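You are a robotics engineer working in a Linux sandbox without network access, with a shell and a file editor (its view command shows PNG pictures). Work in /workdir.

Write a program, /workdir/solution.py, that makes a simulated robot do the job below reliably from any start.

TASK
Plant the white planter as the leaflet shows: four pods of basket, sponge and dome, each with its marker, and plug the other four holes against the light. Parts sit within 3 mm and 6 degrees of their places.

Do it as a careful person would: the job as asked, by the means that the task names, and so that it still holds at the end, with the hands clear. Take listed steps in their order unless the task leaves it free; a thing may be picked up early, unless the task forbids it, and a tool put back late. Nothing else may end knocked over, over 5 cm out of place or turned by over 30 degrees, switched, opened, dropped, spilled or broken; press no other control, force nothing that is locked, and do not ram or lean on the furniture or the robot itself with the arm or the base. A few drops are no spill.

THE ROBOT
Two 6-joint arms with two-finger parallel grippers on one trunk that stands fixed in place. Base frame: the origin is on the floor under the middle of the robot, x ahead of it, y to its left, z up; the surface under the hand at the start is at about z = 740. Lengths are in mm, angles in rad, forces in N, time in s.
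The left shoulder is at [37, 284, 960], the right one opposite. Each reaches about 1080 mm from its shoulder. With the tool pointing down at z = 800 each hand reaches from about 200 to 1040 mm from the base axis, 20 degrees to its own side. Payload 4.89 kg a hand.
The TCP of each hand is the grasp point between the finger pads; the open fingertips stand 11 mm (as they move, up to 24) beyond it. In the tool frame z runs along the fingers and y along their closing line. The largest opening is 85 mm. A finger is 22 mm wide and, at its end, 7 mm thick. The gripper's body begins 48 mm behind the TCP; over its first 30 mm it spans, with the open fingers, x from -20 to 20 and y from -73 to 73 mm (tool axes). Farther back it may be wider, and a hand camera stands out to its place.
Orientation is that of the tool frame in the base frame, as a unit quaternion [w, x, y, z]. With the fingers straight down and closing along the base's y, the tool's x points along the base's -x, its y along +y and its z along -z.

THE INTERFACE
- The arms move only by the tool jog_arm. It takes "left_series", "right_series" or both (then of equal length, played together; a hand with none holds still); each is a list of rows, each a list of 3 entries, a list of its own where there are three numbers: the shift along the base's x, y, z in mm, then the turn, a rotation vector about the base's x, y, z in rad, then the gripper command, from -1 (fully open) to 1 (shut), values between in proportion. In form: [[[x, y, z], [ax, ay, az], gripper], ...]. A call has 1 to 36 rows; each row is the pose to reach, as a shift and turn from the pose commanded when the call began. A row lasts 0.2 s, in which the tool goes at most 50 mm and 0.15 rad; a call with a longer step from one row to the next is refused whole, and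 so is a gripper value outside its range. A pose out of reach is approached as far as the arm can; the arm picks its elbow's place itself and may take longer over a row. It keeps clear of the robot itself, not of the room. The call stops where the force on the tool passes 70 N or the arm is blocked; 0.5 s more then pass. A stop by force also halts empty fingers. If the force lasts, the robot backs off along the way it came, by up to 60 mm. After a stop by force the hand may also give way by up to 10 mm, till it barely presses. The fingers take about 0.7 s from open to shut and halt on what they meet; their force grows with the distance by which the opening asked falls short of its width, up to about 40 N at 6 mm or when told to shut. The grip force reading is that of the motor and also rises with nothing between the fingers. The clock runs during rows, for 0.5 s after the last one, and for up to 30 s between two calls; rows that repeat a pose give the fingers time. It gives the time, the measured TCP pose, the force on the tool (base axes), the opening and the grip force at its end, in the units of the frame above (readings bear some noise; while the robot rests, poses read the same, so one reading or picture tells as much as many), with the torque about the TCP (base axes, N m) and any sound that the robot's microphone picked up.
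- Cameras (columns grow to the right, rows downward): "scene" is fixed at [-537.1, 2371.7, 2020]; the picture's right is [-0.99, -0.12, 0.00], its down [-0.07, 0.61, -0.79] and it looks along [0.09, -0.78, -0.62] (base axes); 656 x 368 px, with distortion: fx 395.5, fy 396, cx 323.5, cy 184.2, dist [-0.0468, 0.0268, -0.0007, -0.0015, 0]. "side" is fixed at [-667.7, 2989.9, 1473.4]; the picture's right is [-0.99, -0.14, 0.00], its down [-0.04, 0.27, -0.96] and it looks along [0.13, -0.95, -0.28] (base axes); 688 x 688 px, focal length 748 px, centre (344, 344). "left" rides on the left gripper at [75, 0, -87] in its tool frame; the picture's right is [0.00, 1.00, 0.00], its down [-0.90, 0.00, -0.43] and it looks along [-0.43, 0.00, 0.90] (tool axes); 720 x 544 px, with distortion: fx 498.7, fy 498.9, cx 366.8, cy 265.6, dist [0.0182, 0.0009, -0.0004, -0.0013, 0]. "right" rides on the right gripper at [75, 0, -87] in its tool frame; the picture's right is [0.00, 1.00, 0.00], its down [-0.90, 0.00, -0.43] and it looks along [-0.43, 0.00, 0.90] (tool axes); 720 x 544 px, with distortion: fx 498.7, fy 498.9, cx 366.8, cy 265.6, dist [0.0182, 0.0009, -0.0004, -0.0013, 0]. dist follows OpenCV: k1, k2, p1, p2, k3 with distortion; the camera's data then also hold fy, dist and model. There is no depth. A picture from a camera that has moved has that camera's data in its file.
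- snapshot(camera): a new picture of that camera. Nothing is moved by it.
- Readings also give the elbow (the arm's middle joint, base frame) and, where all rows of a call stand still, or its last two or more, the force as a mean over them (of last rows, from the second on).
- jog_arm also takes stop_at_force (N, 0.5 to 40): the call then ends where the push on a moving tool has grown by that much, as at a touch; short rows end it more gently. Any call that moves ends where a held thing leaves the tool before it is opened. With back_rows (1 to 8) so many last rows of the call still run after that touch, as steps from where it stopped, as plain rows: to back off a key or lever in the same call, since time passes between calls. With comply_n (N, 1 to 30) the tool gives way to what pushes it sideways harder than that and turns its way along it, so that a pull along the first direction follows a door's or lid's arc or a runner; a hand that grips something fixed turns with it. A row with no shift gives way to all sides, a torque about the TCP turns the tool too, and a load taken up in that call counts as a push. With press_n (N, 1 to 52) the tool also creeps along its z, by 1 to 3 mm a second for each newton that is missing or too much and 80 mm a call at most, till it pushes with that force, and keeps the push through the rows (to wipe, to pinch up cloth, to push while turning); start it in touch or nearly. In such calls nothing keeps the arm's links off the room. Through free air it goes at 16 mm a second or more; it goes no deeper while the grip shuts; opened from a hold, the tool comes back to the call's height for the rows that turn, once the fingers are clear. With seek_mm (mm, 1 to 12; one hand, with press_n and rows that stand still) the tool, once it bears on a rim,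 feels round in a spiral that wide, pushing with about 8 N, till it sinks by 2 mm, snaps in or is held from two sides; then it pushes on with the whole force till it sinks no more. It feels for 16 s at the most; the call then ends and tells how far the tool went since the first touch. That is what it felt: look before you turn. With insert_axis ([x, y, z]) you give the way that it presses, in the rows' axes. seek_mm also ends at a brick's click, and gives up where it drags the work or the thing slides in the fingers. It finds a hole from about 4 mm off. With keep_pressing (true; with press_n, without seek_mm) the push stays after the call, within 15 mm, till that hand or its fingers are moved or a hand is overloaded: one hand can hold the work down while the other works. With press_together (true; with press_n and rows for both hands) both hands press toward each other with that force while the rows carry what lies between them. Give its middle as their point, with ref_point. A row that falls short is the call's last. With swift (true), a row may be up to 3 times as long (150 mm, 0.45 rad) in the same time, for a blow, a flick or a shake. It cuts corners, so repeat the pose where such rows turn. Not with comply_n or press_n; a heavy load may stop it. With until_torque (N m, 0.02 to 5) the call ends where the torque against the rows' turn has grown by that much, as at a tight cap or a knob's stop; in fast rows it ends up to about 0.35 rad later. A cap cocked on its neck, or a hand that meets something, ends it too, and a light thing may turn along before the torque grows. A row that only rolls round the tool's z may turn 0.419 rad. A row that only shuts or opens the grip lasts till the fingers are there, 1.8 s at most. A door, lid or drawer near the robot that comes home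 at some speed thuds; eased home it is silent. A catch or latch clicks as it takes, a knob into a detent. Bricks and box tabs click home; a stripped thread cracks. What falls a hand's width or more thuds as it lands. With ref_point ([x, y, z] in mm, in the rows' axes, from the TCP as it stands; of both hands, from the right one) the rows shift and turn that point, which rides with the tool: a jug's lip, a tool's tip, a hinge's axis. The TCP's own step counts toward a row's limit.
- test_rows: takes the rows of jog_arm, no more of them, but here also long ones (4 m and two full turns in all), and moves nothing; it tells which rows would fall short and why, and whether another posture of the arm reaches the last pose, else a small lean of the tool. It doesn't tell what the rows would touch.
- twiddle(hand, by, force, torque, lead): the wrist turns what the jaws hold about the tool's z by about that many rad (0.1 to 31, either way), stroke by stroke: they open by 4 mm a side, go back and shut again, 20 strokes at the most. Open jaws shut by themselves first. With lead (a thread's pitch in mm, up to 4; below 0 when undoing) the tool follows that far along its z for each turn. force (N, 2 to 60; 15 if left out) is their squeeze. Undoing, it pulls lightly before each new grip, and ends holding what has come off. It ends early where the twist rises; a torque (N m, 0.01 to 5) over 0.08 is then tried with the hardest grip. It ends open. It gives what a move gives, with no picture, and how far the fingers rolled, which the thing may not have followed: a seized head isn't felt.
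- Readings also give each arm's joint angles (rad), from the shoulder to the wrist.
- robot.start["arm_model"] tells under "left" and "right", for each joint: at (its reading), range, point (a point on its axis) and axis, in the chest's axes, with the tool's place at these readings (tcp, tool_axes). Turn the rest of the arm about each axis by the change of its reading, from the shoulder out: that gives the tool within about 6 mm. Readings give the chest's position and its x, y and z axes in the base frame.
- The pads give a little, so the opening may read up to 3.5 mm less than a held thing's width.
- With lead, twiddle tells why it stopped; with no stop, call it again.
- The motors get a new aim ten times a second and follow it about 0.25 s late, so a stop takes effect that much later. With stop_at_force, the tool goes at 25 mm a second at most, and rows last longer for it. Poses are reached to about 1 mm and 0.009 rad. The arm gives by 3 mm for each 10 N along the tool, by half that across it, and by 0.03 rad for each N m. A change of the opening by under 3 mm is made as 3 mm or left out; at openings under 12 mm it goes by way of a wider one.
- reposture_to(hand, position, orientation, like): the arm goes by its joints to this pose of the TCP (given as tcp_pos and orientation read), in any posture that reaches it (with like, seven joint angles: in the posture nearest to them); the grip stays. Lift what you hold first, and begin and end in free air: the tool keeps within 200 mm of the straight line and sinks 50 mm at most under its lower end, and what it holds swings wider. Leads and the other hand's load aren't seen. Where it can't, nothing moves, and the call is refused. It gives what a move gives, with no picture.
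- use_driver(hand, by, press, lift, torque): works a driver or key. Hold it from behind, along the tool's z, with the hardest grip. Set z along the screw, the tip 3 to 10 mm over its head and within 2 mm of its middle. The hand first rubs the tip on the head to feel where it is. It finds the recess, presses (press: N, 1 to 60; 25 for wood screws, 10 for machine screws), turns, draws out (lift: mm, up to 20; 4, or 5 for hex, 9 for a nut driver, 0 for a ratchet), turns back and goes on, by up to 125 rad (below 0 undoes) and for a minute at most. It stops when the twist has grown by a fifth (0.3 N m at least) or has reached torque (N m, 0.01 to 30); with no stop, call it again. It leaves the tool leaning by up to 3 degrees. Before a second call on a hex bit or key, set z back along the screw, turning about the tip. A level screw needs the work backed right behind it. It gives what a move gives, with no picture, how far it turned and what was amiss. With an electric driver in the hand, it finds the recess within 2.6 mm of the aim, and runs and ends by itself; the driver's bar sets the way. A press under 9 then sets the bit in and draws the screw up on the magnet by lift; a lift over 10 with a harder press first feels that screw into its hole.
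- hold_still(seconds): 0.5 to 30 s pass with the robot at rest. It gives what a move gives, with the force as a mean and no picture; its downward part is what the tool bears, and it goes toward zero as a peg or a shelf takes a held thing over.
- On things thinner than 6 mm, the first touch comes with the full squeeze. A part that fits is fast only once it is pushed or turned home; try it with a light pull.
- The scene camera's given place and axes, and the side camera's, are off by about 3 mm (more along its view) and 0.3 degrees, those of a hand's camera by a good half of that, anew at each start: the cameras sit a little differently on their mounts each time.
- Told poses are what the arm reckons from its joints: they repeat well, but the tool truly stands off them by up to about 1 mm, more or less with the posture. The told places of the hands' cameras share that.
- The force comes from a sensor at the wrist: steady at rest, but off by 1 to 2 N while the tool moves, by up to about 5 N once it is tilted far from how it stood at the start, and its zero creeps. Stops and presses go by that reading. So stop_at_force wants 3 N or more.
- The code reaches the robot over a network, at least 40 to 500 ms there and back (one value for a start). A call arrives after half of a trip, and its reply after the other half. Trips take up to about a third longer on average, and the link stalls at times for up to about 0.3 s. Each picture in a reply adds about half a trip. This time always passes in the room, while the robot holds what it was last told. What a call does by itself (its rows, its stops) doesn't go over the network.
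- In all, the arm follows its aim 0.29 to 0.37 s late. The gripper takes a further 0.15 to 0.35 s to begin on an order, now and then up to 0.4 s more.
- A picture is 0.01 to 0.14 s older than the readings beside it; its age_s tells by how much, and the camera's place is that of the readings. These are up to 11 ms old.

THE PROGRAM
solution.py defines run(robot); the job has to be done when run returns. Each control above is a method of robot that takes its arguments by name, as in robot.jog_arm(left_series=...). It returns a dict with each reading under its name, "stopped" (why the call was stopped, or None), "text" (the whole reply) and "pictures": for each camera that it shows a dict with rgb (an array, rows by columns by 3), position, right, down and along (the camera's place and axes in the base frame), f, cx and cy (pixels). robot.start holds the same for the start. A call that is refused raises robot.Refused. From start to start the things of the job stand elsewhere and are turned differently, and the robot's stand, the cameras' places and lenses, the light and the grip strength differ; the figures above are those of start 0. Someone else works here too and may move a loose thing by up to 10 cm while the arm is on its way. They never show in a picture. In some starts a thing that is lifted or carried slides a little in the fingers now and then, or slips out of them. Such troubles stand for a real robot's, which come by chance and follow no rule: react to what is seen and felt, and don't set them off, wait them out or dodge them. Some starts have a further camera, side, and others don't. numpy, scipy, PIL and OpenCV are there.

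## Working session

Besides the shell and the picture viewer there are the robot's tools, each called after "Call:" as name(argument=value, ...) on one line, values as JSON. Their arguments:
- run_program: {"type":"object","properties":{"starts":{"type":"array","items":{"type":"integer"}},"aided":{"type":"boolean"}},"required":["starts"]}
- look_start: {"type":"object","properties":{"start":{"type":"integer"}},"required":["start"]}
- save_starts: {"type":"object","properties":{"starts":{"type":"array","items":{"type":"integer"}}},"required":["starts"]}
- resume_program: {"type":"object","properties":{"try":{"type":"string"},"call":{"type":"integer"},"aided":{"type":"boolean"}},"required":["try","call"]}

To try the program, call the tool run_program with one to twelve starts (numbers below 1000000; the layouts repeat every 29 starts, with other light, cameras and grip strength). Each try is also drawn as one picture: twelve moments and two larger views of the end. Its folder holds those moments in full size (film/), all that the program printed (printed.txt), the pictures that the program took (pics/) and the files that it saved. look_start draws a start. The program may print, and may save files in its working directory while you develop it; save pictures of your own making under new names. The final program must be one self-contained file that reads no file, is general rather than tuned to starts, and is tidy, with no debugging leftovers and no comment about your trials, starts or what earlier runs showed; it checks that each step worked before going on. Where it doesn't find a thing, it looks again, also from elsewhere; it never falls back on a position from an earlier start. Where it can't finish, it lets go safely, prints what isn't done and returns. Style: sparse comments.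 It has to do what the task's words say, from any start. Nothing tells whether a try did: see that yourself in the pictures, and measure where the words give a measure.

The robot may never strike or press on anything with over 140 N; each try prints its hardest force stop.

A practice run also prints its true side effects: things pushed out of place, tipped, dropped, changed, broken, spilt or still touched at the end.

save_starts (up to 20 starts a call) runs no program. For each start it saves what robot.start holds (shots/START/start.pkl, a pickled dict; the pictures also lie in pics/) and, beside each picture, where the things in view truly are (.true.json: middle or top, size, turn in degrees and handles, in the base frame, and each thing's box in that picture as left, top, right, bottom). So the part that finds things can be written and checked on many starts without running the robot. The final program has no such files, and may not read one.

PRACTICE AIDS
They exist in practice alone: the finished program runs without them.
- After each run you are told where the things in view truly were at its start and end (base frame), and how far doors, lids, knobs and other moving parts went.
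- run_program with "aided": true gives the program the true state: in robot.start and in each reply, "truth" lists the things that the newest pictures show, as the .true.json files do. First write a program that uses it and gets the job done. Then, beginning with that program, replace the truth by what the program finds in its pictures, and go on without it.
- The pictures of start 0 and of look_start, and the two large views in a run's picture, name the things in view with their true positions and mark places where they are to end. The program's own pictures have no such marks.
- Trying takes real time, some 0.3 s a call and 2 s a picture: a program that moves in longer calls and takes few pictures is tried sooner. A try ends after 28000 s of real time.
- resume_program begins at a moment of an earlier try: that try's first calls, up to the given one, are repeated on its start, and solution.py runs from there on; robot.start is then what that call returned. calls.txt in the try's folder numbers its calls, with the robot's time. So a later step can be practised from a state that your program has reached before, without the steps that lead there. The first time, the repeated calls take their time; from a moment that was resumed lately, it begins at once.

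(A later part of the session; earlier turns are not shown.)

```bash
cd /workdir && cat build.sh && wc -l src/*.py
```

```text
#!/bin/bash
# build.sh [final]
cd /workdir
python - "$1" <<'PY'
import glob,sys
fs=sorted(glob.glob('src/[a-y]_*.py'))+([] if sys.argv[1]=='final' else ['src/z_dev.py'])
open('solution.py','w').write('\n\n\n'.join(open(f).read().strip('\n') for f in fs)+'\n')
PY
python -m py_compile solution.py && wc -l solution.py
   62 src/a_base.py
  142 src/b_arm.py
  125 src/c_view.py
  184 src/d_fixtures.py
  236 src/e_parts.py
  177 src/f_room.py
  232 src/g_plan.py
  265 src/h_job.py
   54 src/z_dev.py
 1477 total
```

```bash
cd /workdir && cat src/a_base.py src/b_arm.py src/c_view.py
```

```text
"""Plants the white planter as its leaflet shows: baskets, sponges, domes, plugs, markers."""
import copy
import functools
import itertools
from collections import namedtuple

import cv2
import numpy as np
from scipy import ndimage
from scipy.spatial.transform import Rotation

X, Y, Z = np.eye(3)
TABLE = 740.0


def unit(v):
    v = np.asarray(v, float)
    return v / np.maximum(np.linalg.norm(v, axis=-1, keepdims=True), 1e-9)


def norm(v):
    return float(np.linalg.norm(v))


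def turn(axis, degrees):
    return Rotation.from_rotvec(unit(axis) * np.radians(degrees)).as_matrix()


def heading(degrees):
    return np.array([np.cos(np.radians(degrees)), np.sin(np.radians(degrees)), 0.0])


def leaning(azimuth, tilt):
    """The direction that leans by tilt from straight up, toward azimuth."""
    return heading(azimuth) * np.sin(np.radians(tilt)) + Z * np.cos(np.radians(tilt))


def angle(a, b):
    return float(np.degrees(np.arccos(np.clip(unit(a) @ unit(b), -1, 1))))


def across(axis):
    """Two unit vectors square to axis and to each other."""
    u = unit(np.cross(Y if abs(axis[1]) < 0.9 else X, axis))
    return u, np.cross(axis, u)


def tool_axes(z, y):
    z = unit(z)
    y = unit(y - z * (y @ z))
    return np.column_stack([np.cross(y, z), y, z])


def upright_tool(yaw=0.0):
    return tool_axes(-Z, heading(yaw + 90))


def circle(n):
    t = np.arange(n) * 2 * np.pi / n
    return np.column_stack([np.cos(t), np.sin(t), np.zeros(n)])


# ---------------------------------------------------------------- arms

Posture = namedtuple("Posture", "reach twist side joints")


def finger_reach(opening):
    """How far the fingertips stand beyond the TCP."""
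    return float(np.sqrt(57.15 ** 2 - (opening / 2 - 4.9) ** 2) - 32.3)


class Setback(Exception):
    """A step did not work out and has to be tried afresh."""


class Arm:
    UPPER, FORE, OFFSET, WRIST, HAND = 425.0, 392.0, 134.0, 100.0, 242.0
    MAX_TWIST = 165.0

    def __init__(self, robot, name):
        self.robot, self.name = robot, name
        self.sign = 1 if name == "left" else -1
        start = robot.start
        self.base = np.add(start["chest position"], start["arm_model"][name]["point"][0])
        self.read(start)
        self.p, self.R, self.asked = self.at, self.axes, 85.0
        picture = start["pictures"][name]
        self.camera_at = self.axes.T @ (picture["position"] - self.at)
        self.camera_axes = np.array([picture[k] for k in ("right", "down", "along")]) @ self.axes
        self.mount_error, self.wood, self.held = np.zeros(6), None, None
        self.rest = np.array([420.0, 420.0 * self.sign, 1120.0])

    def read(self, reply):
        w, x, y, z = reply[self.name + "_orientation"]
        self.at = np.array(reply[self.name + "_tcp_pos"], float)
        self.axes = Rotation.from_quat([x, y, z, w]).as_matrix()
        self.opening = reply[self.name + "_grip_width"]
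        self.squeeze = reply[self.name + "_gripper_force"]
        self.force = np.array(reply[self.name + "_force"], float)

    def wrist_axes(self, p, z):
        wrist = p - self.HAND * z
        d = wrist - self.base
        swing = np.arcsin(np.clip(self.sign * self.OFFSET / np.hypot(d[0], d[1]), -1, 1))
        side = heading(np.degrees(np.arctan2(d[1], d[0]) + swing) + 90)
        return wrist, side, unit(np.cross(z, side))

    def posture(self, p, R):
        """Where the links lie with the tool at this pose, elbow up."""
        z = R[:, 2]
        wrist, side, bend = self.wrist_axes(p, z)
        twist = np.degrees(np.arctan2(R[:, 0] @ np.cross(z, bend), -R[:, 0] @ bend))
        knuckle = wrist - self.WRIST * bend
        span = knuckle + self.sign * self.OFFSET * side - self.base
        reach = norm(span)
        along = min((self.UPPER ** 2 - self.FORE ** 2 + reach ** 2) / (2 * reach), self.UPPER)
        rise = np.sqrt(self.UPPER ** 2 - along ** 2)
        elbow = self.base + span / reach * along + np.cross(span / reach, side) * rise
        end = self.base + span
        return Posture(reach, twist, side, np.array([wrist, knuckle, end, (end + elbow) / 2, elbow]))

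    def reaches(self, p, R):
        posture = self.posture(p, R)
        return (240 < posture.reach < 795 and abs(posture.twist) < self.MAX_TWIST
                and abs(posture.side @ R[:, 2]) < 0.94)

    def way(self, p0, R0, p1, R1, step=45.0):
        """Poses along a straight line, the wrist turning the way that its joints allow."""
        twist0, twist1 = self.posture(p0, R0).twist, self.posture(p1, R1).twist
        sweep = angle(R0[:, 2], R1[:, 2])
        same = norm(R1 - R0) < 0.05
        n = int(max(norm(p1 - p0) / step, 0 if same else (abs(twist1 - twist0) + sweep) / 7.5)) + 1
        while True:
            poses = []
            for t in np.arange(1, n + 1) / n:
                p = p0 + t * (p1 - p0)
                z = unit((1 - t) * R0[:, 2] + t * R1[:, 2])
                bend = turn(-z, twist0 + t * (twist1 - twist0)) @ self.wrist_axes(p, z)[2]
                poses.append((p, R1 if same else tool_axes(z, np.cross(bend, z))))
            turns = np.array([R0] + [R for _, R in poses])
            if np.linalg.norm(np.diff(turns, axis=0), axis=(1, 2)).max() < 0.135 * np.sqrt(2):
                return poses
            n += max(1, n // 5)

    def play(self, poses, settle=1, **options):
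        """Runs through these poses; gives the reason if the robot stopped before their end."""
        poses = list(poses) + [poses[-1]] * settle
        grip = float(np.clip(1 - self.asked / 42.5, -1, 1))
        while poses:
            rows = []
            for p, R in poses[:36]:
                rotation = Rotation.from_matrix(R @ self.R.T).as_rotvec()
                if norm(rotation) > 2.0:
                    break
                rows.append([(p - self.p).tolist(), rotation.tolist(), grip])
            reply = self.robot.jog_arm(**{self.name + "_series": rows}, **options)
            self.read(reply)
            self.p, self.R = poses[len(rows) - 1]
            poses = poses[len(rows):]
            off = norm(self.at - self.p) > 6 or norm(self.axes - self.R) > 0.06
            if reply["stopped"] or (off and not poses):
                self.p, self.R = self.at, self.axes
                return reply["stopped"] or "fell short"
        self.p = (self.p + self.at) / 2
        self.R = Rotation.from_matrix(np.array([self.R, self.axes])).mean().as_matrix()
        return None

    def slide(self, shift, step, **options):
        """A straight move without turning."""
        n = int(norm(shift) / step) + 1
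        return self.play([(self.p + shift * t / n, self.R) for t in range(1, n + 1)], **options)

    def home_in(self, p, R, step, **options):
        """A short straight move to this pose, reckoned from where the tool truly is."""
        shift, rotation = p - self.at, Rotation.from_matrix(R @ self.axes.T).as_rotvec()
        n = int(max(norm(shift) / step, norm(rotation) / 0.07)) + 1
        return self.play([(self.p + shift * t, Rotation.from_rotvec(rotation * t).as_matrix() @ self.R)
                          for t in np.arange(1, n + 1) / n], **options)

    def set_opening(self, opening):
        if opening != self.asked:
            self.asked = opening
            self.play([(self.p, self.R)])

    def look(self):
        reply = self.robot.snapshot(camera=self.name)
        self.read(reply)
        return View(self, reply["pictures"][self.name])

    def carried(self, p, R):
        """The held part with the tool at this pose."""
        return self.held.moved(p + R @ self.held.p, R @ self.held.R)

    def viewpoint(self, target, toward_camera, distance, yaw=0.0, above=0.0):
        """The tool pose that has the target so many degrees above the picture's middle."""
        sight = -unit(toward_camera)
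        right = unit(heading(yaw + 90) - sight * (sight @ heading(yaw + 90)))
        along = turn(right, -above) @ sight
        R = np.column_stack([right, np.cross(along, right), along]) @ self.camera_axes
        R = tool_axes(R[:, 2], R[:, 1])
        return target - sight * distance - R @ self.camera_at, R


# ---------------------------------------------------------------- pictures

def ramp(values, low, high):
    return np.clip((values - low) / (high - low), 0, 1)


def blur(image, sigma):
    if sigma < 8:
        return cv2.GaussianBlur(image, (0, 0), sigma)
    small = cv2.resize(image, None, fx=0.125, fy=0.125, interpolation=cv2.INTER_AREA)
    return cv2.resize(cv2.GaussianBlur(small, (0, 0), sigma / 8), image.shape[::-1])


def surrounding(image, where):
    """The local mean of the image over these pixels."""
    weight = where.astype(np.float32)
    overall = (image * weight).sum() / (weight.sum() + 1)
    return (blur(image * weight, 24) + 1e-3 * overall) / (blur(weight, 24) + 1e-3)


def sample(image, pixels):
    """Interpolated values at these pixels, NaN outside the picture."""
    flat = pixels.reshape(-1, 2).astype(np.float32)
    padded = np.resize(flat, (-(-len(flat) // 1024), 1024, 2))
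    values = cv2.remap(image, padded, None, cv2.INTER_LINEAR, borderValue=np.nan)
    return values.ravel()[:len(flat)].reshape(pixels.shape[:-1])


def known_mean(values, axis=None, default=np.nan):
    count = np.isfinite(values).sum(axis)
    return np.where(count > 0, np.nansum(values, axis) / np.maximum(count, 1), default)


def box_corners(low, high):
    return np.array([[x, y, z] for x in (low[0], high[0]) for y in (low[1], high[1])
                     for z in (low[2], high[2])], float)


def finger_boxes(opening):
    """Boxes that hold the finger on the +y side: pad, backing, link."""
    inner, tip = opening / 2, finger_reach(opening)
    return [((-11, inner, tip - 38), (11, inner + 7.5, tip)),
            ((-11, inner, tip - 38), (11, inner + 14.5, tip - 6)),
            ((-14, max(inner - 4, 0), tip - 56), (14, inner + 27, tip - 36))]


class View:
    """One picture of a hand camera, freed of distortion, its colours taken relative to the table's wood."""

    def __init__(self, arm, picture):
        self.arm, self.tool = arm, (arm.at, arm.axes)
        self.focal = np.array([picture["f"], picture.get("fy", picture["f"])])
        self.middle = np.array([picture["cx"], picture["cy"]])
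        lens = np.array([[self.focal[0], 0, self.middle[0]], [0, self.focal[1], self.middle[1]], [0, 0, 1]])
        rgb = cv2.undistort(picture["rgb"], lens, np.array(picture.get("dist", np.zeros(5)), float))
        self.told_at = np.array(picture["position"], float)
        self.told_axes = Rotation.from_matrix([picture[k] for k in ("right", "down", "along")]).as_matrix()
        self.mount(arm.mount_error)

        self.hidden = np.ones(rgb.shape[:2], bool)
        self.hidden[4:-4, 4:-4] = False
        for side in (1, -1):
            for box in finger_boxes(arm.opening):
                self.hidden |= self.outline(arm.at + box_corners(*box) * [1, side, 1] @ arm.axes.T, grow=6)

        self.rgb = cv2.GaussianBlur(rgb.astype(np.float32), (0, 0), 0.7)
        red, green, blue = np.log(self.rgb + 2).transpose(2, 0, 1)
        warm, greenish = red - blue, 2 * green - red - blue
        if arm.wood is None:
            wood = ~self.hidden & (warm > np.percentile(warm[~self.hidden], 88) - 0.12)
            arm.wood = float(np.median(warm[wood])), float(np.median(greenish[wood]))
        self.pale, self.green = arm.wood[0] - warm, greenish - arm.wood[1]
        self.light = (red + green + blue) / 3
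        wood = ~self.hidden & (abs(self.pale) < 0.19) & (abs(self.green) < 0.06)
        self.bright = self.light - surrounding(self.light, wood)
        self.paler = self.pale - surrounding(self.pale, wood)

    def mount(self, error):
        self.at = self.told_at + error[:3] @ self.told_axes
        self.axes = Rotation.from_rotvec(error[3:]).as_matrix() @ self.told_axes

    def project(self, points):
        local = (points - self.at) @ self.axes.T
        return local[..., :2] / np.maximum(local[..., 2:], 1.0) * self.focal + self.middle

    def rays(self, pixels):
        flat = (pixels - self.middle) / self.focal
        return unit(np.concatenate([flat, np.ones_like(flat[..., :1])], axis=-1) @ self.axes)

    def on_level(self, pixels, z):
        rays = self.rays(pixels)
        return self.at + rays * ((z - self.at[2]) / rays[..., 2])[..., None]

    def outline(self, points, grow=0):
        """The pixels that the convex hull of these points covers."""
        mask = np.zeros(self.hidden.shape, np.uint8)
        hull = cv2.convexHull(np.clip(self.project(points), -2e4, 2e4).round().astype(np.int32))
        cv2.fillConvexPoly(mask, hull, 1)
        if grow:
            cv2.polylines(mask, [hull], True, 1, 2 * grow)
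        return mask > 0

    def outlines(self, parts, grow=0):
        mask = np.zeros(self.hidden.shape, bool)
        for part in parts:
            if (part.p - self.at) @ self.axes[2] > 50:
                for piece in part.pieces:
                    mask |= self.outline(part.p + piece @ part.R.T, grow)
        return mask

    def seen(self, image, hidden=False):
        return np.where(self.hidden | hidden, np.nan, image).astype(np.float32)


def climb(score, start, spread, rounds=8, tries=120):
    """Random search for the highest score near start; score takes many guesses at once."""
    random = np.random.default_rng(0)
    best, spread = np.array(start, float), np.array(spread, float)
    for _ in range(rounds):
        guesses = best + random.standard_normal((tries, len(best))) * spread
        guesses[0] = best
        top = guesses[np.argsort(-score(guesses))[:tries // 8]]
        best = np.average(top, axis=0, weights=np.linspace(1, 0.1, len(top)) ** 2)
        spread = 0.35 * spread + 0.65 * top.std(axis=0)
    return best, float(score(best[None])[0])
```

```bash
cd /workdir && cat src/d_fixtures.py src/e_parts.py
```

```text
# ---------------------------------------------------------------- planter, boards, leaflet

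DECK, RIM, BOARD = TABLE + 92, TABLE + 95, TABLE + 9
HOLES = np.array([[u, v, DECK] for u in (-119, -47, 25, 97) for v in (-32, 32)], float)
SLOTS = HOLES + 31 * X
HOLE_RADIUS, SLOT_RADIUS, RING_RADIUS = 16.0, 3.75, 9.5
CELL = 4.0
GROUND = np.stack(np.meshgrid(np.arange(120, 1240, CELL), np.arange(-820, 820, CELL), indexing="ij"), axis=-1)


def placed(points, pose):
    """Points of a thing that stands at (x, y, yaw); for several poses, a set of points each."""
    x, y, yaw = np.moveaxis(np.asarray(pose, float), -1, 0)[..., None]
    c, s = np.cos(np.radians(yaw)), np.sin(np.radians(yaw))
    u, v, z = np.transpose(points)
    return np.stack([x + c * u - s * v, y + s * u + c * v, z + 0 * x], axis=-1)


def within(points, pose):
    """The points in the frame of a thing that stands at (x, y, yaw)."""
    return (points - [pose[0], pose[1], 0]) @ turn(Z, pose[2])


def rounded_box(half_u, half_v, corner, z, spacing):
    """Points around a box with round corners, and their outward normals."""
    points, normals = [], []
    for quarter in range(4):
        a, b = (half_u, half_v)[quarter % 2], (half_v, half_u)[quarter % 2]
        side = np.linspace(corner - b, b - corner, max(2, int(2 * (b - corner) / spacing)))
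        bend = np.array([heading(t) for t in np.linspace(0, 90, int(1.6 * corner / spacing) + 2)[1:-1]])
        bend = bend.reshape(-1, 3)
        spin = turn(Z, 90 * quarter).T
        points += [(a * X + side[:, None] * Y) @ spin, ([a - corner, b - corner, 0] + corner * bend) @ spin]
        normals += [np.tile(X @ spin, (len(side), 1)), bend @ spin]
    return np.vstack(points) + z * Z, np.vstack(normals)


def from_above(views, images, z):
    """The mean of the images over the level plane at this height."""
    points = np.dstack([GROUND, np.full(GROUND.shape[:2], z)])
    return known_mean(np.array([sample(image, view.project(points)) for view, image in zip(views, images)]), 0)


def locate(views, images, inside, outside, yaws, allowed=True):
    """Poses (x, y, yaw), best first, at which the images are high inside and low outside."""
    points = np.vstack([inside, outside])
    weights = np.r_[np.full(len(inside), 1 / len(inside)), np.full(len(outside), -1 / len(outside))]
    layers = {z: np.nan_to_num(from_above(views, images, z) - 0.5).astype(np.float32) for z in set(points[:, 2])}
    half = int(np.hypot(*points.T[:2]).max() / CELL) + 1
    found = []
    for yaw in yaws:
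        cells = np.round(placed(points, (0, 0, yaw))[:, :2] / CELL).astype(int) + half
        score = 0
        for z, layer in layers.items():
            kernel = np.zeros((2 * half + 1,) * 2, np.float32)
            np.add.at(kernel, tuple(cells.T), weights * (points[:, 2] == z))
            score = score + cv2.filter2D(layer, -1, kernel, borderType=cv2.BORDER_CONSTANT)
        score = np.where(allowed, score, -1)
        best = np.unravel_index(np.argmax(score), score.shape)
        found.append((score[best], *GROUND[best], yaw))

    def contrast(poses):
        at = placed(points, poses)
        values = np.array([sample(image, view.project(at)) for view, image in zip(views, images)])
        return known_mean(values, 0, 0.5) @ weights
    return climb(contrast, max(found)[1:], (3, 3, 1.5), rounds=5)


def deck_edges():
    """Points on the edges in the deck, their outward normals, and whether the outside is lighter (0: either)."""
    rim, rim_normals = rounded_box(155.3, 72.6, 30, DECK + 1.5, 7)
    groups = [(rim, rim_normals, 1)]
    for hole, slot in zip(HOLES, SLOTS):
        groups += [(hole + HOLE_RADIUS * circle(24), circle(24), 0), (slot + SLOT_RADIUS * circle(8), circle(8), 1),
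                   (slot + RING_RADIUS * circle(16), circle(16), -1)]
    return (np.vstack([g[0] for g in groups]), np.vstack([g[1] for g in groups]),
            np.concatenate([np.full(len(g[0]), g[2]) for g in groups]))


EDGE_POINTS, EDGE_NORMALS, EDGE_SENSE = deck_edges()


def find_edges(view, image, pose, reach):
    """The deck's edges that show within reach of their places: their numbers and pixels."""
    steps = np.linspace(-reach, reach, 25)
    lines = EDGE_POINTS[:, None] + steps[:, None] * EDGE_NORMALS[:, None]
    profile = sample(image, view.project(placed(lines.reshape(-1, 3), pose))).reshape(len(lines), -1)
    whole = np.isfinite(profile).all(axis=1)
    slope = np.gradient(np.nan_to_num(profile), steps, axis=1)
    slope = np.where(EDGE_SENSE[:, None] == 0, abs(slope), slope * EDGE_SENSE[:, None])
    peak = slope.argmax(axis=1)
    near = (abs(np.arange(25) - peak[:, None]) * (steps[1] - steps[0]) < 1.1) * np.maximum(slope, 0) ** 2
    shift = near @ steps / np.maximum(near.sum(axis=1), 1e-9)
    strong = slope.max(axis=1) * norm(view.at[2] - DECK) / 300 > 0.09 * np.nan_to_num(profile).mean(axis=1) + 1.5
    index = np.flatnonzero(whole & strong & (peak > 1) & (peak < 23))
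    points = EDGE_POINTS[index] + shift[index, None] * EDGE_NORMALS[index]
    return index, view.project(placed(points, pose))


def fit_planter(views, pose, reaches=(8, 4, 2.5, 2), calibrate=False, covered=None, doubt=50.0):
    """Moves the pose, and if asked the camera's mount, onto the edges. Also gives how many of them fit."""
    covered = covered or [False] * len(views)
    images = [view.seen(view.rgb.max(axis=2), mask) for view, mask in zip(views, covered)]
    state = np.r_[pose, views[0].arm.mount_error] if calibrate else np.array(pose, float)
    spread = np.array([doubt, doubt, doubt / 3, 1.2, 1.2, 2.2, 0.002, 0.002, 0.002])[:len(state)]
    expected = np.r_[pose, np.zeros(6)][:len(state)]

    def misses(state):
        result = []
        for view, (index, pixels) in zip(views, edges):
            if calibrate:
                view.mount(state[3:])
            off = view.on_level(pixels, EDGE_POINTS[index, 2]) - placed(EDGE_POINTS[index], state[:3])
            result.append((off * placed(EDGE_NORMALS[index], (0, 0, state[2]))).sum(axis=1))
        return np.concatenate(result)

    for reach in reaches:
        edges = [find_edges(view, image, state[:3], reach) for view, image in zip(views, images)]
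        for _ in range(4):
            miss = misses(state)
            slopes = np.column_stack([(misses(state + step) - miss) * 1e3 for step in np.diag(spread) * 1e-3])
            weight = 0.5 / (1 + (miss / (0.2 * reach)) ** 2) ** 2
            normal = slopes.T @ (slopes * weight[:, None]) + np.eye(len(state))
            state = state - spread * np.linalg.solve(normal, slopes.T @ (miss * weight) + (state - expected) / spread)
    miss = misses(state)
    if calibrate:
        views[0].arm.mount_error = state[3:]
    return state[:3], int((abs(miss) < 0.6).sum())


def grid(us, vs, z):
    return np.array([[u, v, z] for u in us for v in vs], float)


def find_planter(views):
    """The planter's pose, as yet uncertain by half a turn, or None."""
    images = [view.seen(ramp(view.pale, 0.3, 0.45)) for view in views]
    inside = np.vstack([rounded_box(a, a - 82, 25, DECK, 12)[0] for a in (150, 125)])
    outside = np.vstack([rounded_box(a, a - 82, 35, DECK, 12)[0] for a in (164, 176)])
    pose, contrast = locate(views, images, inside, outside, range(-90, 90, 4))
    return pose if contrast > 0.55 else None


def find_table(views):
    """The corners of the table top, as far as the views show it."""
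    images = [view.seen(blur(view.pale + 1.5 * np.maximum(-view.green, 0), 2) < 0.21) for view in views]
    wood = cv2.morphologyEx((from_above(views, images, TABLE) > 0.7).astype(np.uint8), cv2.MORPH_OPEN, np.ones((5, 5)))
    rows, columns = (np.flatnonzero(count > 0.3 * count.max())[[0, -1]] for count in (wood.sum(1), wood.sum(0)))
    return grid(GROUND[rows, 0, 0] + [-2, 2], GROUND[0, columns, 1] + [-2, 2], TABLE)


Block = namedtuple("Block", "u half_u half_v top corner")
PLANTER = Block(0, 158.5, 76, DECK, 32)
BASKET_BOARD = [Block(0, 75, 150, BOARD, 0), Block(35, 21, 127, TABLE + 25, 0), Block(-40, 19, 127, TABLE + 25, 0)]
DOME_BOARD = [Block(0, 105, 150, BOARD, 0), Block(74, 13, 120, TABLE + 39, 0)]
LEAFLET_HALF_WIDTH, LEAFLET_HALF_DEPTH, LEAFLET_TOP, LEAFLET_SLOPE = 210.0, 96.5, TABLE + 265, 0.55


def rack_border(rack, gap):
    half_u, half_v = rack.half_u + gap, rack.half_v + gap
    return rack.u * X + np.vstack([grid([-half_u, half_u], np.linspace(-half_v, half_v, 20), rack.top),
                                   grid(np.linspace(4 - rack.half_u, rack.half_u - 4, 12), [-half_v, half_v], rack.top)])


def leaflet_face(us, z):
    return grid(us, [(z - TABLE) * LEAFLET_SLOPE - LEAFLET_HALF_DEPTH], z)


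def find_board(views, hidden, blocks, allowed):
    """The boards are of the table's colour; they are found by their darker, redder racks."""
    images = [view.seen(ramp(-view.green - 0.25 * view.pale, 0.02, 0.09) * (view.pale < 0.1), mask | (view.pale > 0.2))
              for view, mask in zip(views, hidden)]
    inside, outside = (np.vstack([rack_border(rack, gap) for rack in blocks[1:] for gap in gaps])
                       for gaps in ((-2, -6), (3, 8)))
    return locate(views, images, inside, outside, range(-120, -57, 3), allowed)


def find_leaflet(views, hidden, allowed):
    images = [view.seen(ramp(view.pale, 0.16, 0.28), mask) for view, mask in zip(views, hidden)]
    levels = TABLE + np.array([10, 60, 120])
    inside = np.vstack([leaflet_face(np.linspace(-200, 200, 21), z) for z in levels])
    outside = np.vstack([leaflet_face([-240, -230, -220, 220, 230, 240], z) for z in levels[:2]]
                        + [grid(np.linspace(-200, 200, 21), [-104], TABLE)])
    return locate(views, images, inside, outside, range(-126, -50, 4), allowed)[0]
# ---------------------------------------------------------------- parts

# profile: convex pieces as (radius, height) about the part's middle; plate: the fin or flag as (half width, from, to);
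# seat: height of the middle once in place; hue: a marker's colour as (pale, green).
Kind = namedtuple("Kind", "name half profile plate seat hue")
BASKET = Kind("basket", 24, [[(10.25, -24), (14.75, 21.5)], [(20.75, 21.5), (20.75, 24)]], None, DECK - 21.5, None)
SPONGE = Kind("sponge", 19, [[(8, -19), (11.75, 19)]], None, DECK - 25, None)
DOME = Kind("dome", 16, [[(12.3, -16), (12.3, -9.7)], [(19.5, -9.7), (19.5, -8.5)],
                         [(16.5, -8.5), (16.2, 5), (14, 11.5), (7.5, 15.2), (1, 16)]], None, DECK + 12, None)
PLUG = Kind("plug", 10, [[(14.5, -10), (14.5, -4)], [(19.75, -4), (19.75, -1)]], (12, -1, 10), DECK + 3.5, None)
MARKERS = [Kind(name + " marker", 43, [[(1.5, -43), (3.25, -36), (3.25, -15)], [(5.5, -15), (5.5, -12.5)],
                                       [(2.5, -12.5), (2.5, 22)]], (14, 22, 43), DECK + 15, hue)
           for name, hue in (("basil", (-0.28, 0.95)), ("dill", (-1.0, 0.76)), ("thyme", (0.62, -0.82)),
                             ("mint", (-1.25, 0.19)))]
KINDS = {kind.name: kind for kind in (BASKET, SPONGE, DOME, PLUG, *MARKERS)}
RING = circle(28)


def pieces_of(kind, cut):
    """The convex pieces of a part as point sets, without what lies below the cut."""
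    pieces = []
    for piece in kind.profile:
        radii, heights = np.transpose(piece)
        if heights[-1] > cut:
            heights_left = np.unique(np.maximum(heights, cut))
            pieces.append(np.vstack([RING * np.interp(h, heights, radii) + h * Z for h in heights_left]))
    if kind.plate:
        half, low, high = kind.plate
        pieces.append(box_corners((-half, -1.5, low), (half, 1.5, high)))
    return pieces


def corner_distance(a, b):
    """The signed distance from a square corner, given those from its two faces."""
    return np.hypot(np.maximum(a, 0), np.maximum(b, 0)) + np.minimum(np.maximum(a, b), 0)


class Part:
    """A part's middle p and its axes R; cut is the height up to which it is sunk in a hole."""

    def __init__(self, kind, p, R, cut=-99.0):
        self.kind, self.p, self.R, self.cut = kind, np.array(p, float), R, cut
        self.pieces = pieces_of(kind, cut)
        self.misfit, self.failures = 0.0, 0

    def moved(self, p, R):
        other = copy.copy(self)
        other.p, other.R = p, R
        return other

    @property
    def axis(self):
        return self.R[:, 2]

    @property
    def tilt(self):
        return angle(self.axis, Z)

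    def points(self):
        return self.p + np.vstack(self.pieces) @ self.R.T

    def distance(self, points):
        height = (points - self.p) @ self.axis
        radius = np.sqrt(np.maximum(((points - self.p) ** 2).sum(axis=-1) - height ** 2, 0))
        plate = [[(self.kind.plate[0], h) for h in self.kind.plate[1:]]] if self.kind.plate else []
        result = np.inf
        for piece in self.kind.profile + plate:
            radii, heights = np.transpose(piece)
            beyond = np.maximum(heights[0] - height, height - heights[-1])
            result = np.minimum(result, corner_distance(radius - np.interp(height, heights, radii), beyond))
        return result


def nearest_hue(pale, green):
    """The number of the marker colour that is closest, and how much of it there is."""
    hues = np.array([marker.hue for marker in MARKERS], np.float32)
    along = np.stack([pale, green], axis=-1) @ unit(hues).T.astype(np.float32)
    nearest = along.argmax(axis=-1)
    return nearest, along.max(axis=-1) / np.linalg.norm(hues, axis=1)[nearest]


def against_wood(view, kind):
    """How much each pixel looks like this kind of part rather than like wood."""
    if kind.hue:
        nearest, strength = nearest_hue(view.pale, view.green)
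        return ramp(strength, 0.32, 0.62) * (nearest == MARKERS.index(kind))
    if kind is SPONGE:
        peat = ramp(view.paler - 1.5 * view.green, 0.08, 0.26) * ramp(-view.bright, 0.15, 0.5)
        return np.maximum(peat, ramp(-view.bright, 1.2, 1.7) * ramp(view.green, 0.12, 0.04))
    return ramp(view.paler, 0.12, 0.36) if kind is BASKET else ramp(view.paler, 0.1, 0.3)


def against_deck(view, kind, bare):
    """The same against the grey deck, of which the bare pixels are given."""
    pale, green, light = (image - surrounding(image, bare) for image in (view.pale, view.green, view.light))
    if kind.hue:
        return against_wood(view, kind) * ramp(np.hypot(pale, green), 0.25, 0.45)
    if kind is SPONGE:
        return ramp(-pale, 0.1, 0.24) * (green < 0.05)
    if kind is DOME:
        return ramp(pale + green, 0.04, 0.12) * (abs(green) < 0.3)
    return ramp(light, 0.2, 0.55) if kind is BASKET else ramp(-light, 0.08, 0.25)


class Patch:
    """The piece of a view around one part, in which outlines are drawn and compared."""

    def __init__(self, view, image, part, size):
        self.view, self.size = view, size
        self.mm = 2 * (np.hypot(part.kind.half, 20) + 12) / size
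        self.scale = norm(part.p - view.at) / view.focal[0] / self.mm
        self.origin = view.project(part.p) - size / 2 / self.scale
        warp = np.column_stack([np.eye(2), -self.origin]) * self.scale
        target = cv2.warpAffine(image, warp, (size, size), borderValue=np.nan)
        self.known, self.target = np.isfinite(target).astype(np.float32), np.nan_to_num(target)
        if part.kind is BASKET:
            slot = cv2.getStructuringElement(cv2.MORPH_ELLIPSE, (int(5 / self.mm) * 2 + 1,) * 2)
            self.target = cv2.morphologyEx(self.target, cv2.MORPH_CLOSE, slot)

    def draw(self, part):
        mask = np.zeros((self.size, self.size), np.float32)
        pixels = ((self.view.project(part.points()) - self.origin) * self.scale).astype(np.float32)
        start = 0
        for piece in part.pieces:
            hull = cv2.convexHull(pixels[start:start + len(piece)])[:, 0]
            hull -= 0.4 * np.sign(hull - hull.mean(axis=0))
            cv2.fillConvexPoly(mask, (hull * 16).round().astype(np.int32), 1.0, shift=4)
            start += len(piece)
        return mask * self.known


def misfit(patches, part):
    """0 where the outline matches the pictures, 1 where it covers nothing like the part."""
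    wrong = area = 0
    for patch in patches:
        drawn = patch.draw(part)
        near = cv2.dilate(drawn, np.ones((int(4 / patch.mm) * 2 + 1,) * 2, np.uint8))
        wrong += (abs(drawn - patch.target) * near).sum() * patch.mm ** 2
        area += drawn.sum() * patch.mm ** 2
    return wrong / area if area > 60 else 1.0


def unexplained(patches, part):
    return sum((patch.draw(part) * (1 - 2 * patch.target)).sum() * patch.mm ** 2 for patch in patches)


def shifted(part, step):
    return part.moved(part.p + step[:3], Rotation.from_rotvec(step[3:]).as_matrix() @ part.R)


def free_moves(part):
    """Unit steps (shift, rotation) in all the ways that change a part's outline."""
    lever = 1 / max(part.kind.half, 20)
    turns = part.R.T[:3 if part.kind.hue else 2] * lever * np.array([[1], [1], [3]])[:3 if part.kind.hue else 2]
    return np.vstack([np.eye(6)[:3], np.column_stack([0 * turns, turns])])


def fit_outline(patches, part, moves, blurs, stiffness=0.0):
    """Gauss-Newton steps along the given moves; stiffness pulls each of them back to the start."""
    gone = np.zeros(len(moves))
    stiffness = np.eye(len(moves)) * stiffness
    for width in blurs:
        step = max(0.6 * width, 0.5)
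        trials = [(shifted(part, move * step), shifted(part, -move * step)) for move in moves]
        normal, pull = stiffness + 0.02 * np.eye(len(moves)), -stiffness @ gone
        for patch in patches:
            def soft(image):
                return cv2.GaussianBlur(image, (0, 0), max(width / patch.mm, 0.9)).ravel() * patch.mm
            slopes = np.array([soft(patch.draw(a) - patch.draw(b)) for a, b in trials]) / (2 * step)
            normal = normal + width * slopes @ slopes.T
            pull = pull + width * slopes @ soft(patch.target * patch.known - patch.draw(part))
        change = np.linalg.solve(normal + 0.02 * np.diag(np.diag(normal)), pull)
        change *= min(1, 3 * width / max(norm(change), 1e-9))
        part, gone = shifted(part, change @ moves), gone + change
    return part


def pointing(axis, side=None):
    x = across(axis)[0] if side is None else unit(side - axis * (side @ axis))
    return np.column_stack([x, np.cross(axis, x), axis])


def poses_to_try(kind, spot):
    """A part turned every way, each with the bulk of it at the spot."""
    bulk = {"basket": 7, "sponge": 2, "dome": 0, "plug": -3}.get(kind.name, 14)
    model = Part(kind, spot, np.eye(3))
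    for tilt, count in ((0, 1), (30, 6), (58, 10), (86, 24 if kind.hue else 14), (110, 10), (145, 5), (180, 1)):
        for azimuth in np.arange(count) * 360 / count:
            axis = leaning(azimuth, tilt)
            yield model.moved(spot - bulk * axis, pointing(axis, heading(azimuth + 90)))


def fin_direction(views, plug):
    """The plug turned so that its x runs along the edges that show on its disc."""
    u, v = np.meshgrid(*[np.arange(-17, 17.1, 0.5)] * 2)
    points = plug.p + np.dstack([u, v, np.ones_like(u)]) @ plug.R.T
    doubled = 0
    for view in views:
        down, right = np.gradient(blur(sample(view.seen(view.light), view.project(points)), 1.5))
        doubled += np.nansum((right + 1j * down) ** 2 * (np.hypot(u, v) < 12.5))
    return plug.moved(plug.p, plug.R @ turn(Z, np.degrees(np.angle(doubled)) / 2 + 90))


def spots_of(views, images, levels, size):
    """Places, the plainest first, at which all views show something of about this size."""
    volume = []
    for z in levels:
        points = np.dstack([GROUND, np.full(GROUND.shape[:2], z)])
        values = np.array([sample(image, view.project(points)) for view, image in zip(views, images)])
        agreed = np.nansum(values, axis=0) / np.maximum(np.isfinite(values).sum(axis=0) + 0.3, 2.3)
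        volume.append(blur(agreed.astype(np.float32) ** 2, size / CELL))
    volume = np.array(volume)
    peaks = np.argwhere((volume == ndimage.maximum_filter(volume, (9, 5, 5))) & (volume > 0.25))
    return [np.r_[GROUND[i, j], levels[k]] for k, i, j in sorted(peaks, key=lambda peak: -volume[tuple(peak)])]


def thickened(image, size):
    return cv2.dilate(np.nan_to_num(image), np.ones((size, size))) + 0 * image


def kind_by_brightness(views, images, spot):
    """Baskets are lighter than the wood, plugs darker, domes about as light."""
    shown = np.concatenate([view.bright[view.outline(spot + 19 * RING) & (np.nan_to_num(image) > 0.8)]
                            for view, image in zip(views, images)] + [[0]])
    return PLUG if np.median(shown) < -0.45 else BASKET if np.percentile(shown, 80) > 0.38 else DOME


def parts_distance(points, parts, reach):
    """The distance to the nearest part, as far as that is under reach."""
    flat = np.reshape(points, (-1, 3))
    result = np.full(len(flat), float(reach))
    for part in parts:
        near = ((flat - part.p) ** 2).sum(axis=1) < (reach + part.kind.half + 10) ** 2
        if near.any():
            result[near] = np.minimum(result[near], part.distance(flat[near]))
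    return result.reshape(np.shape(points)[:-1])
```

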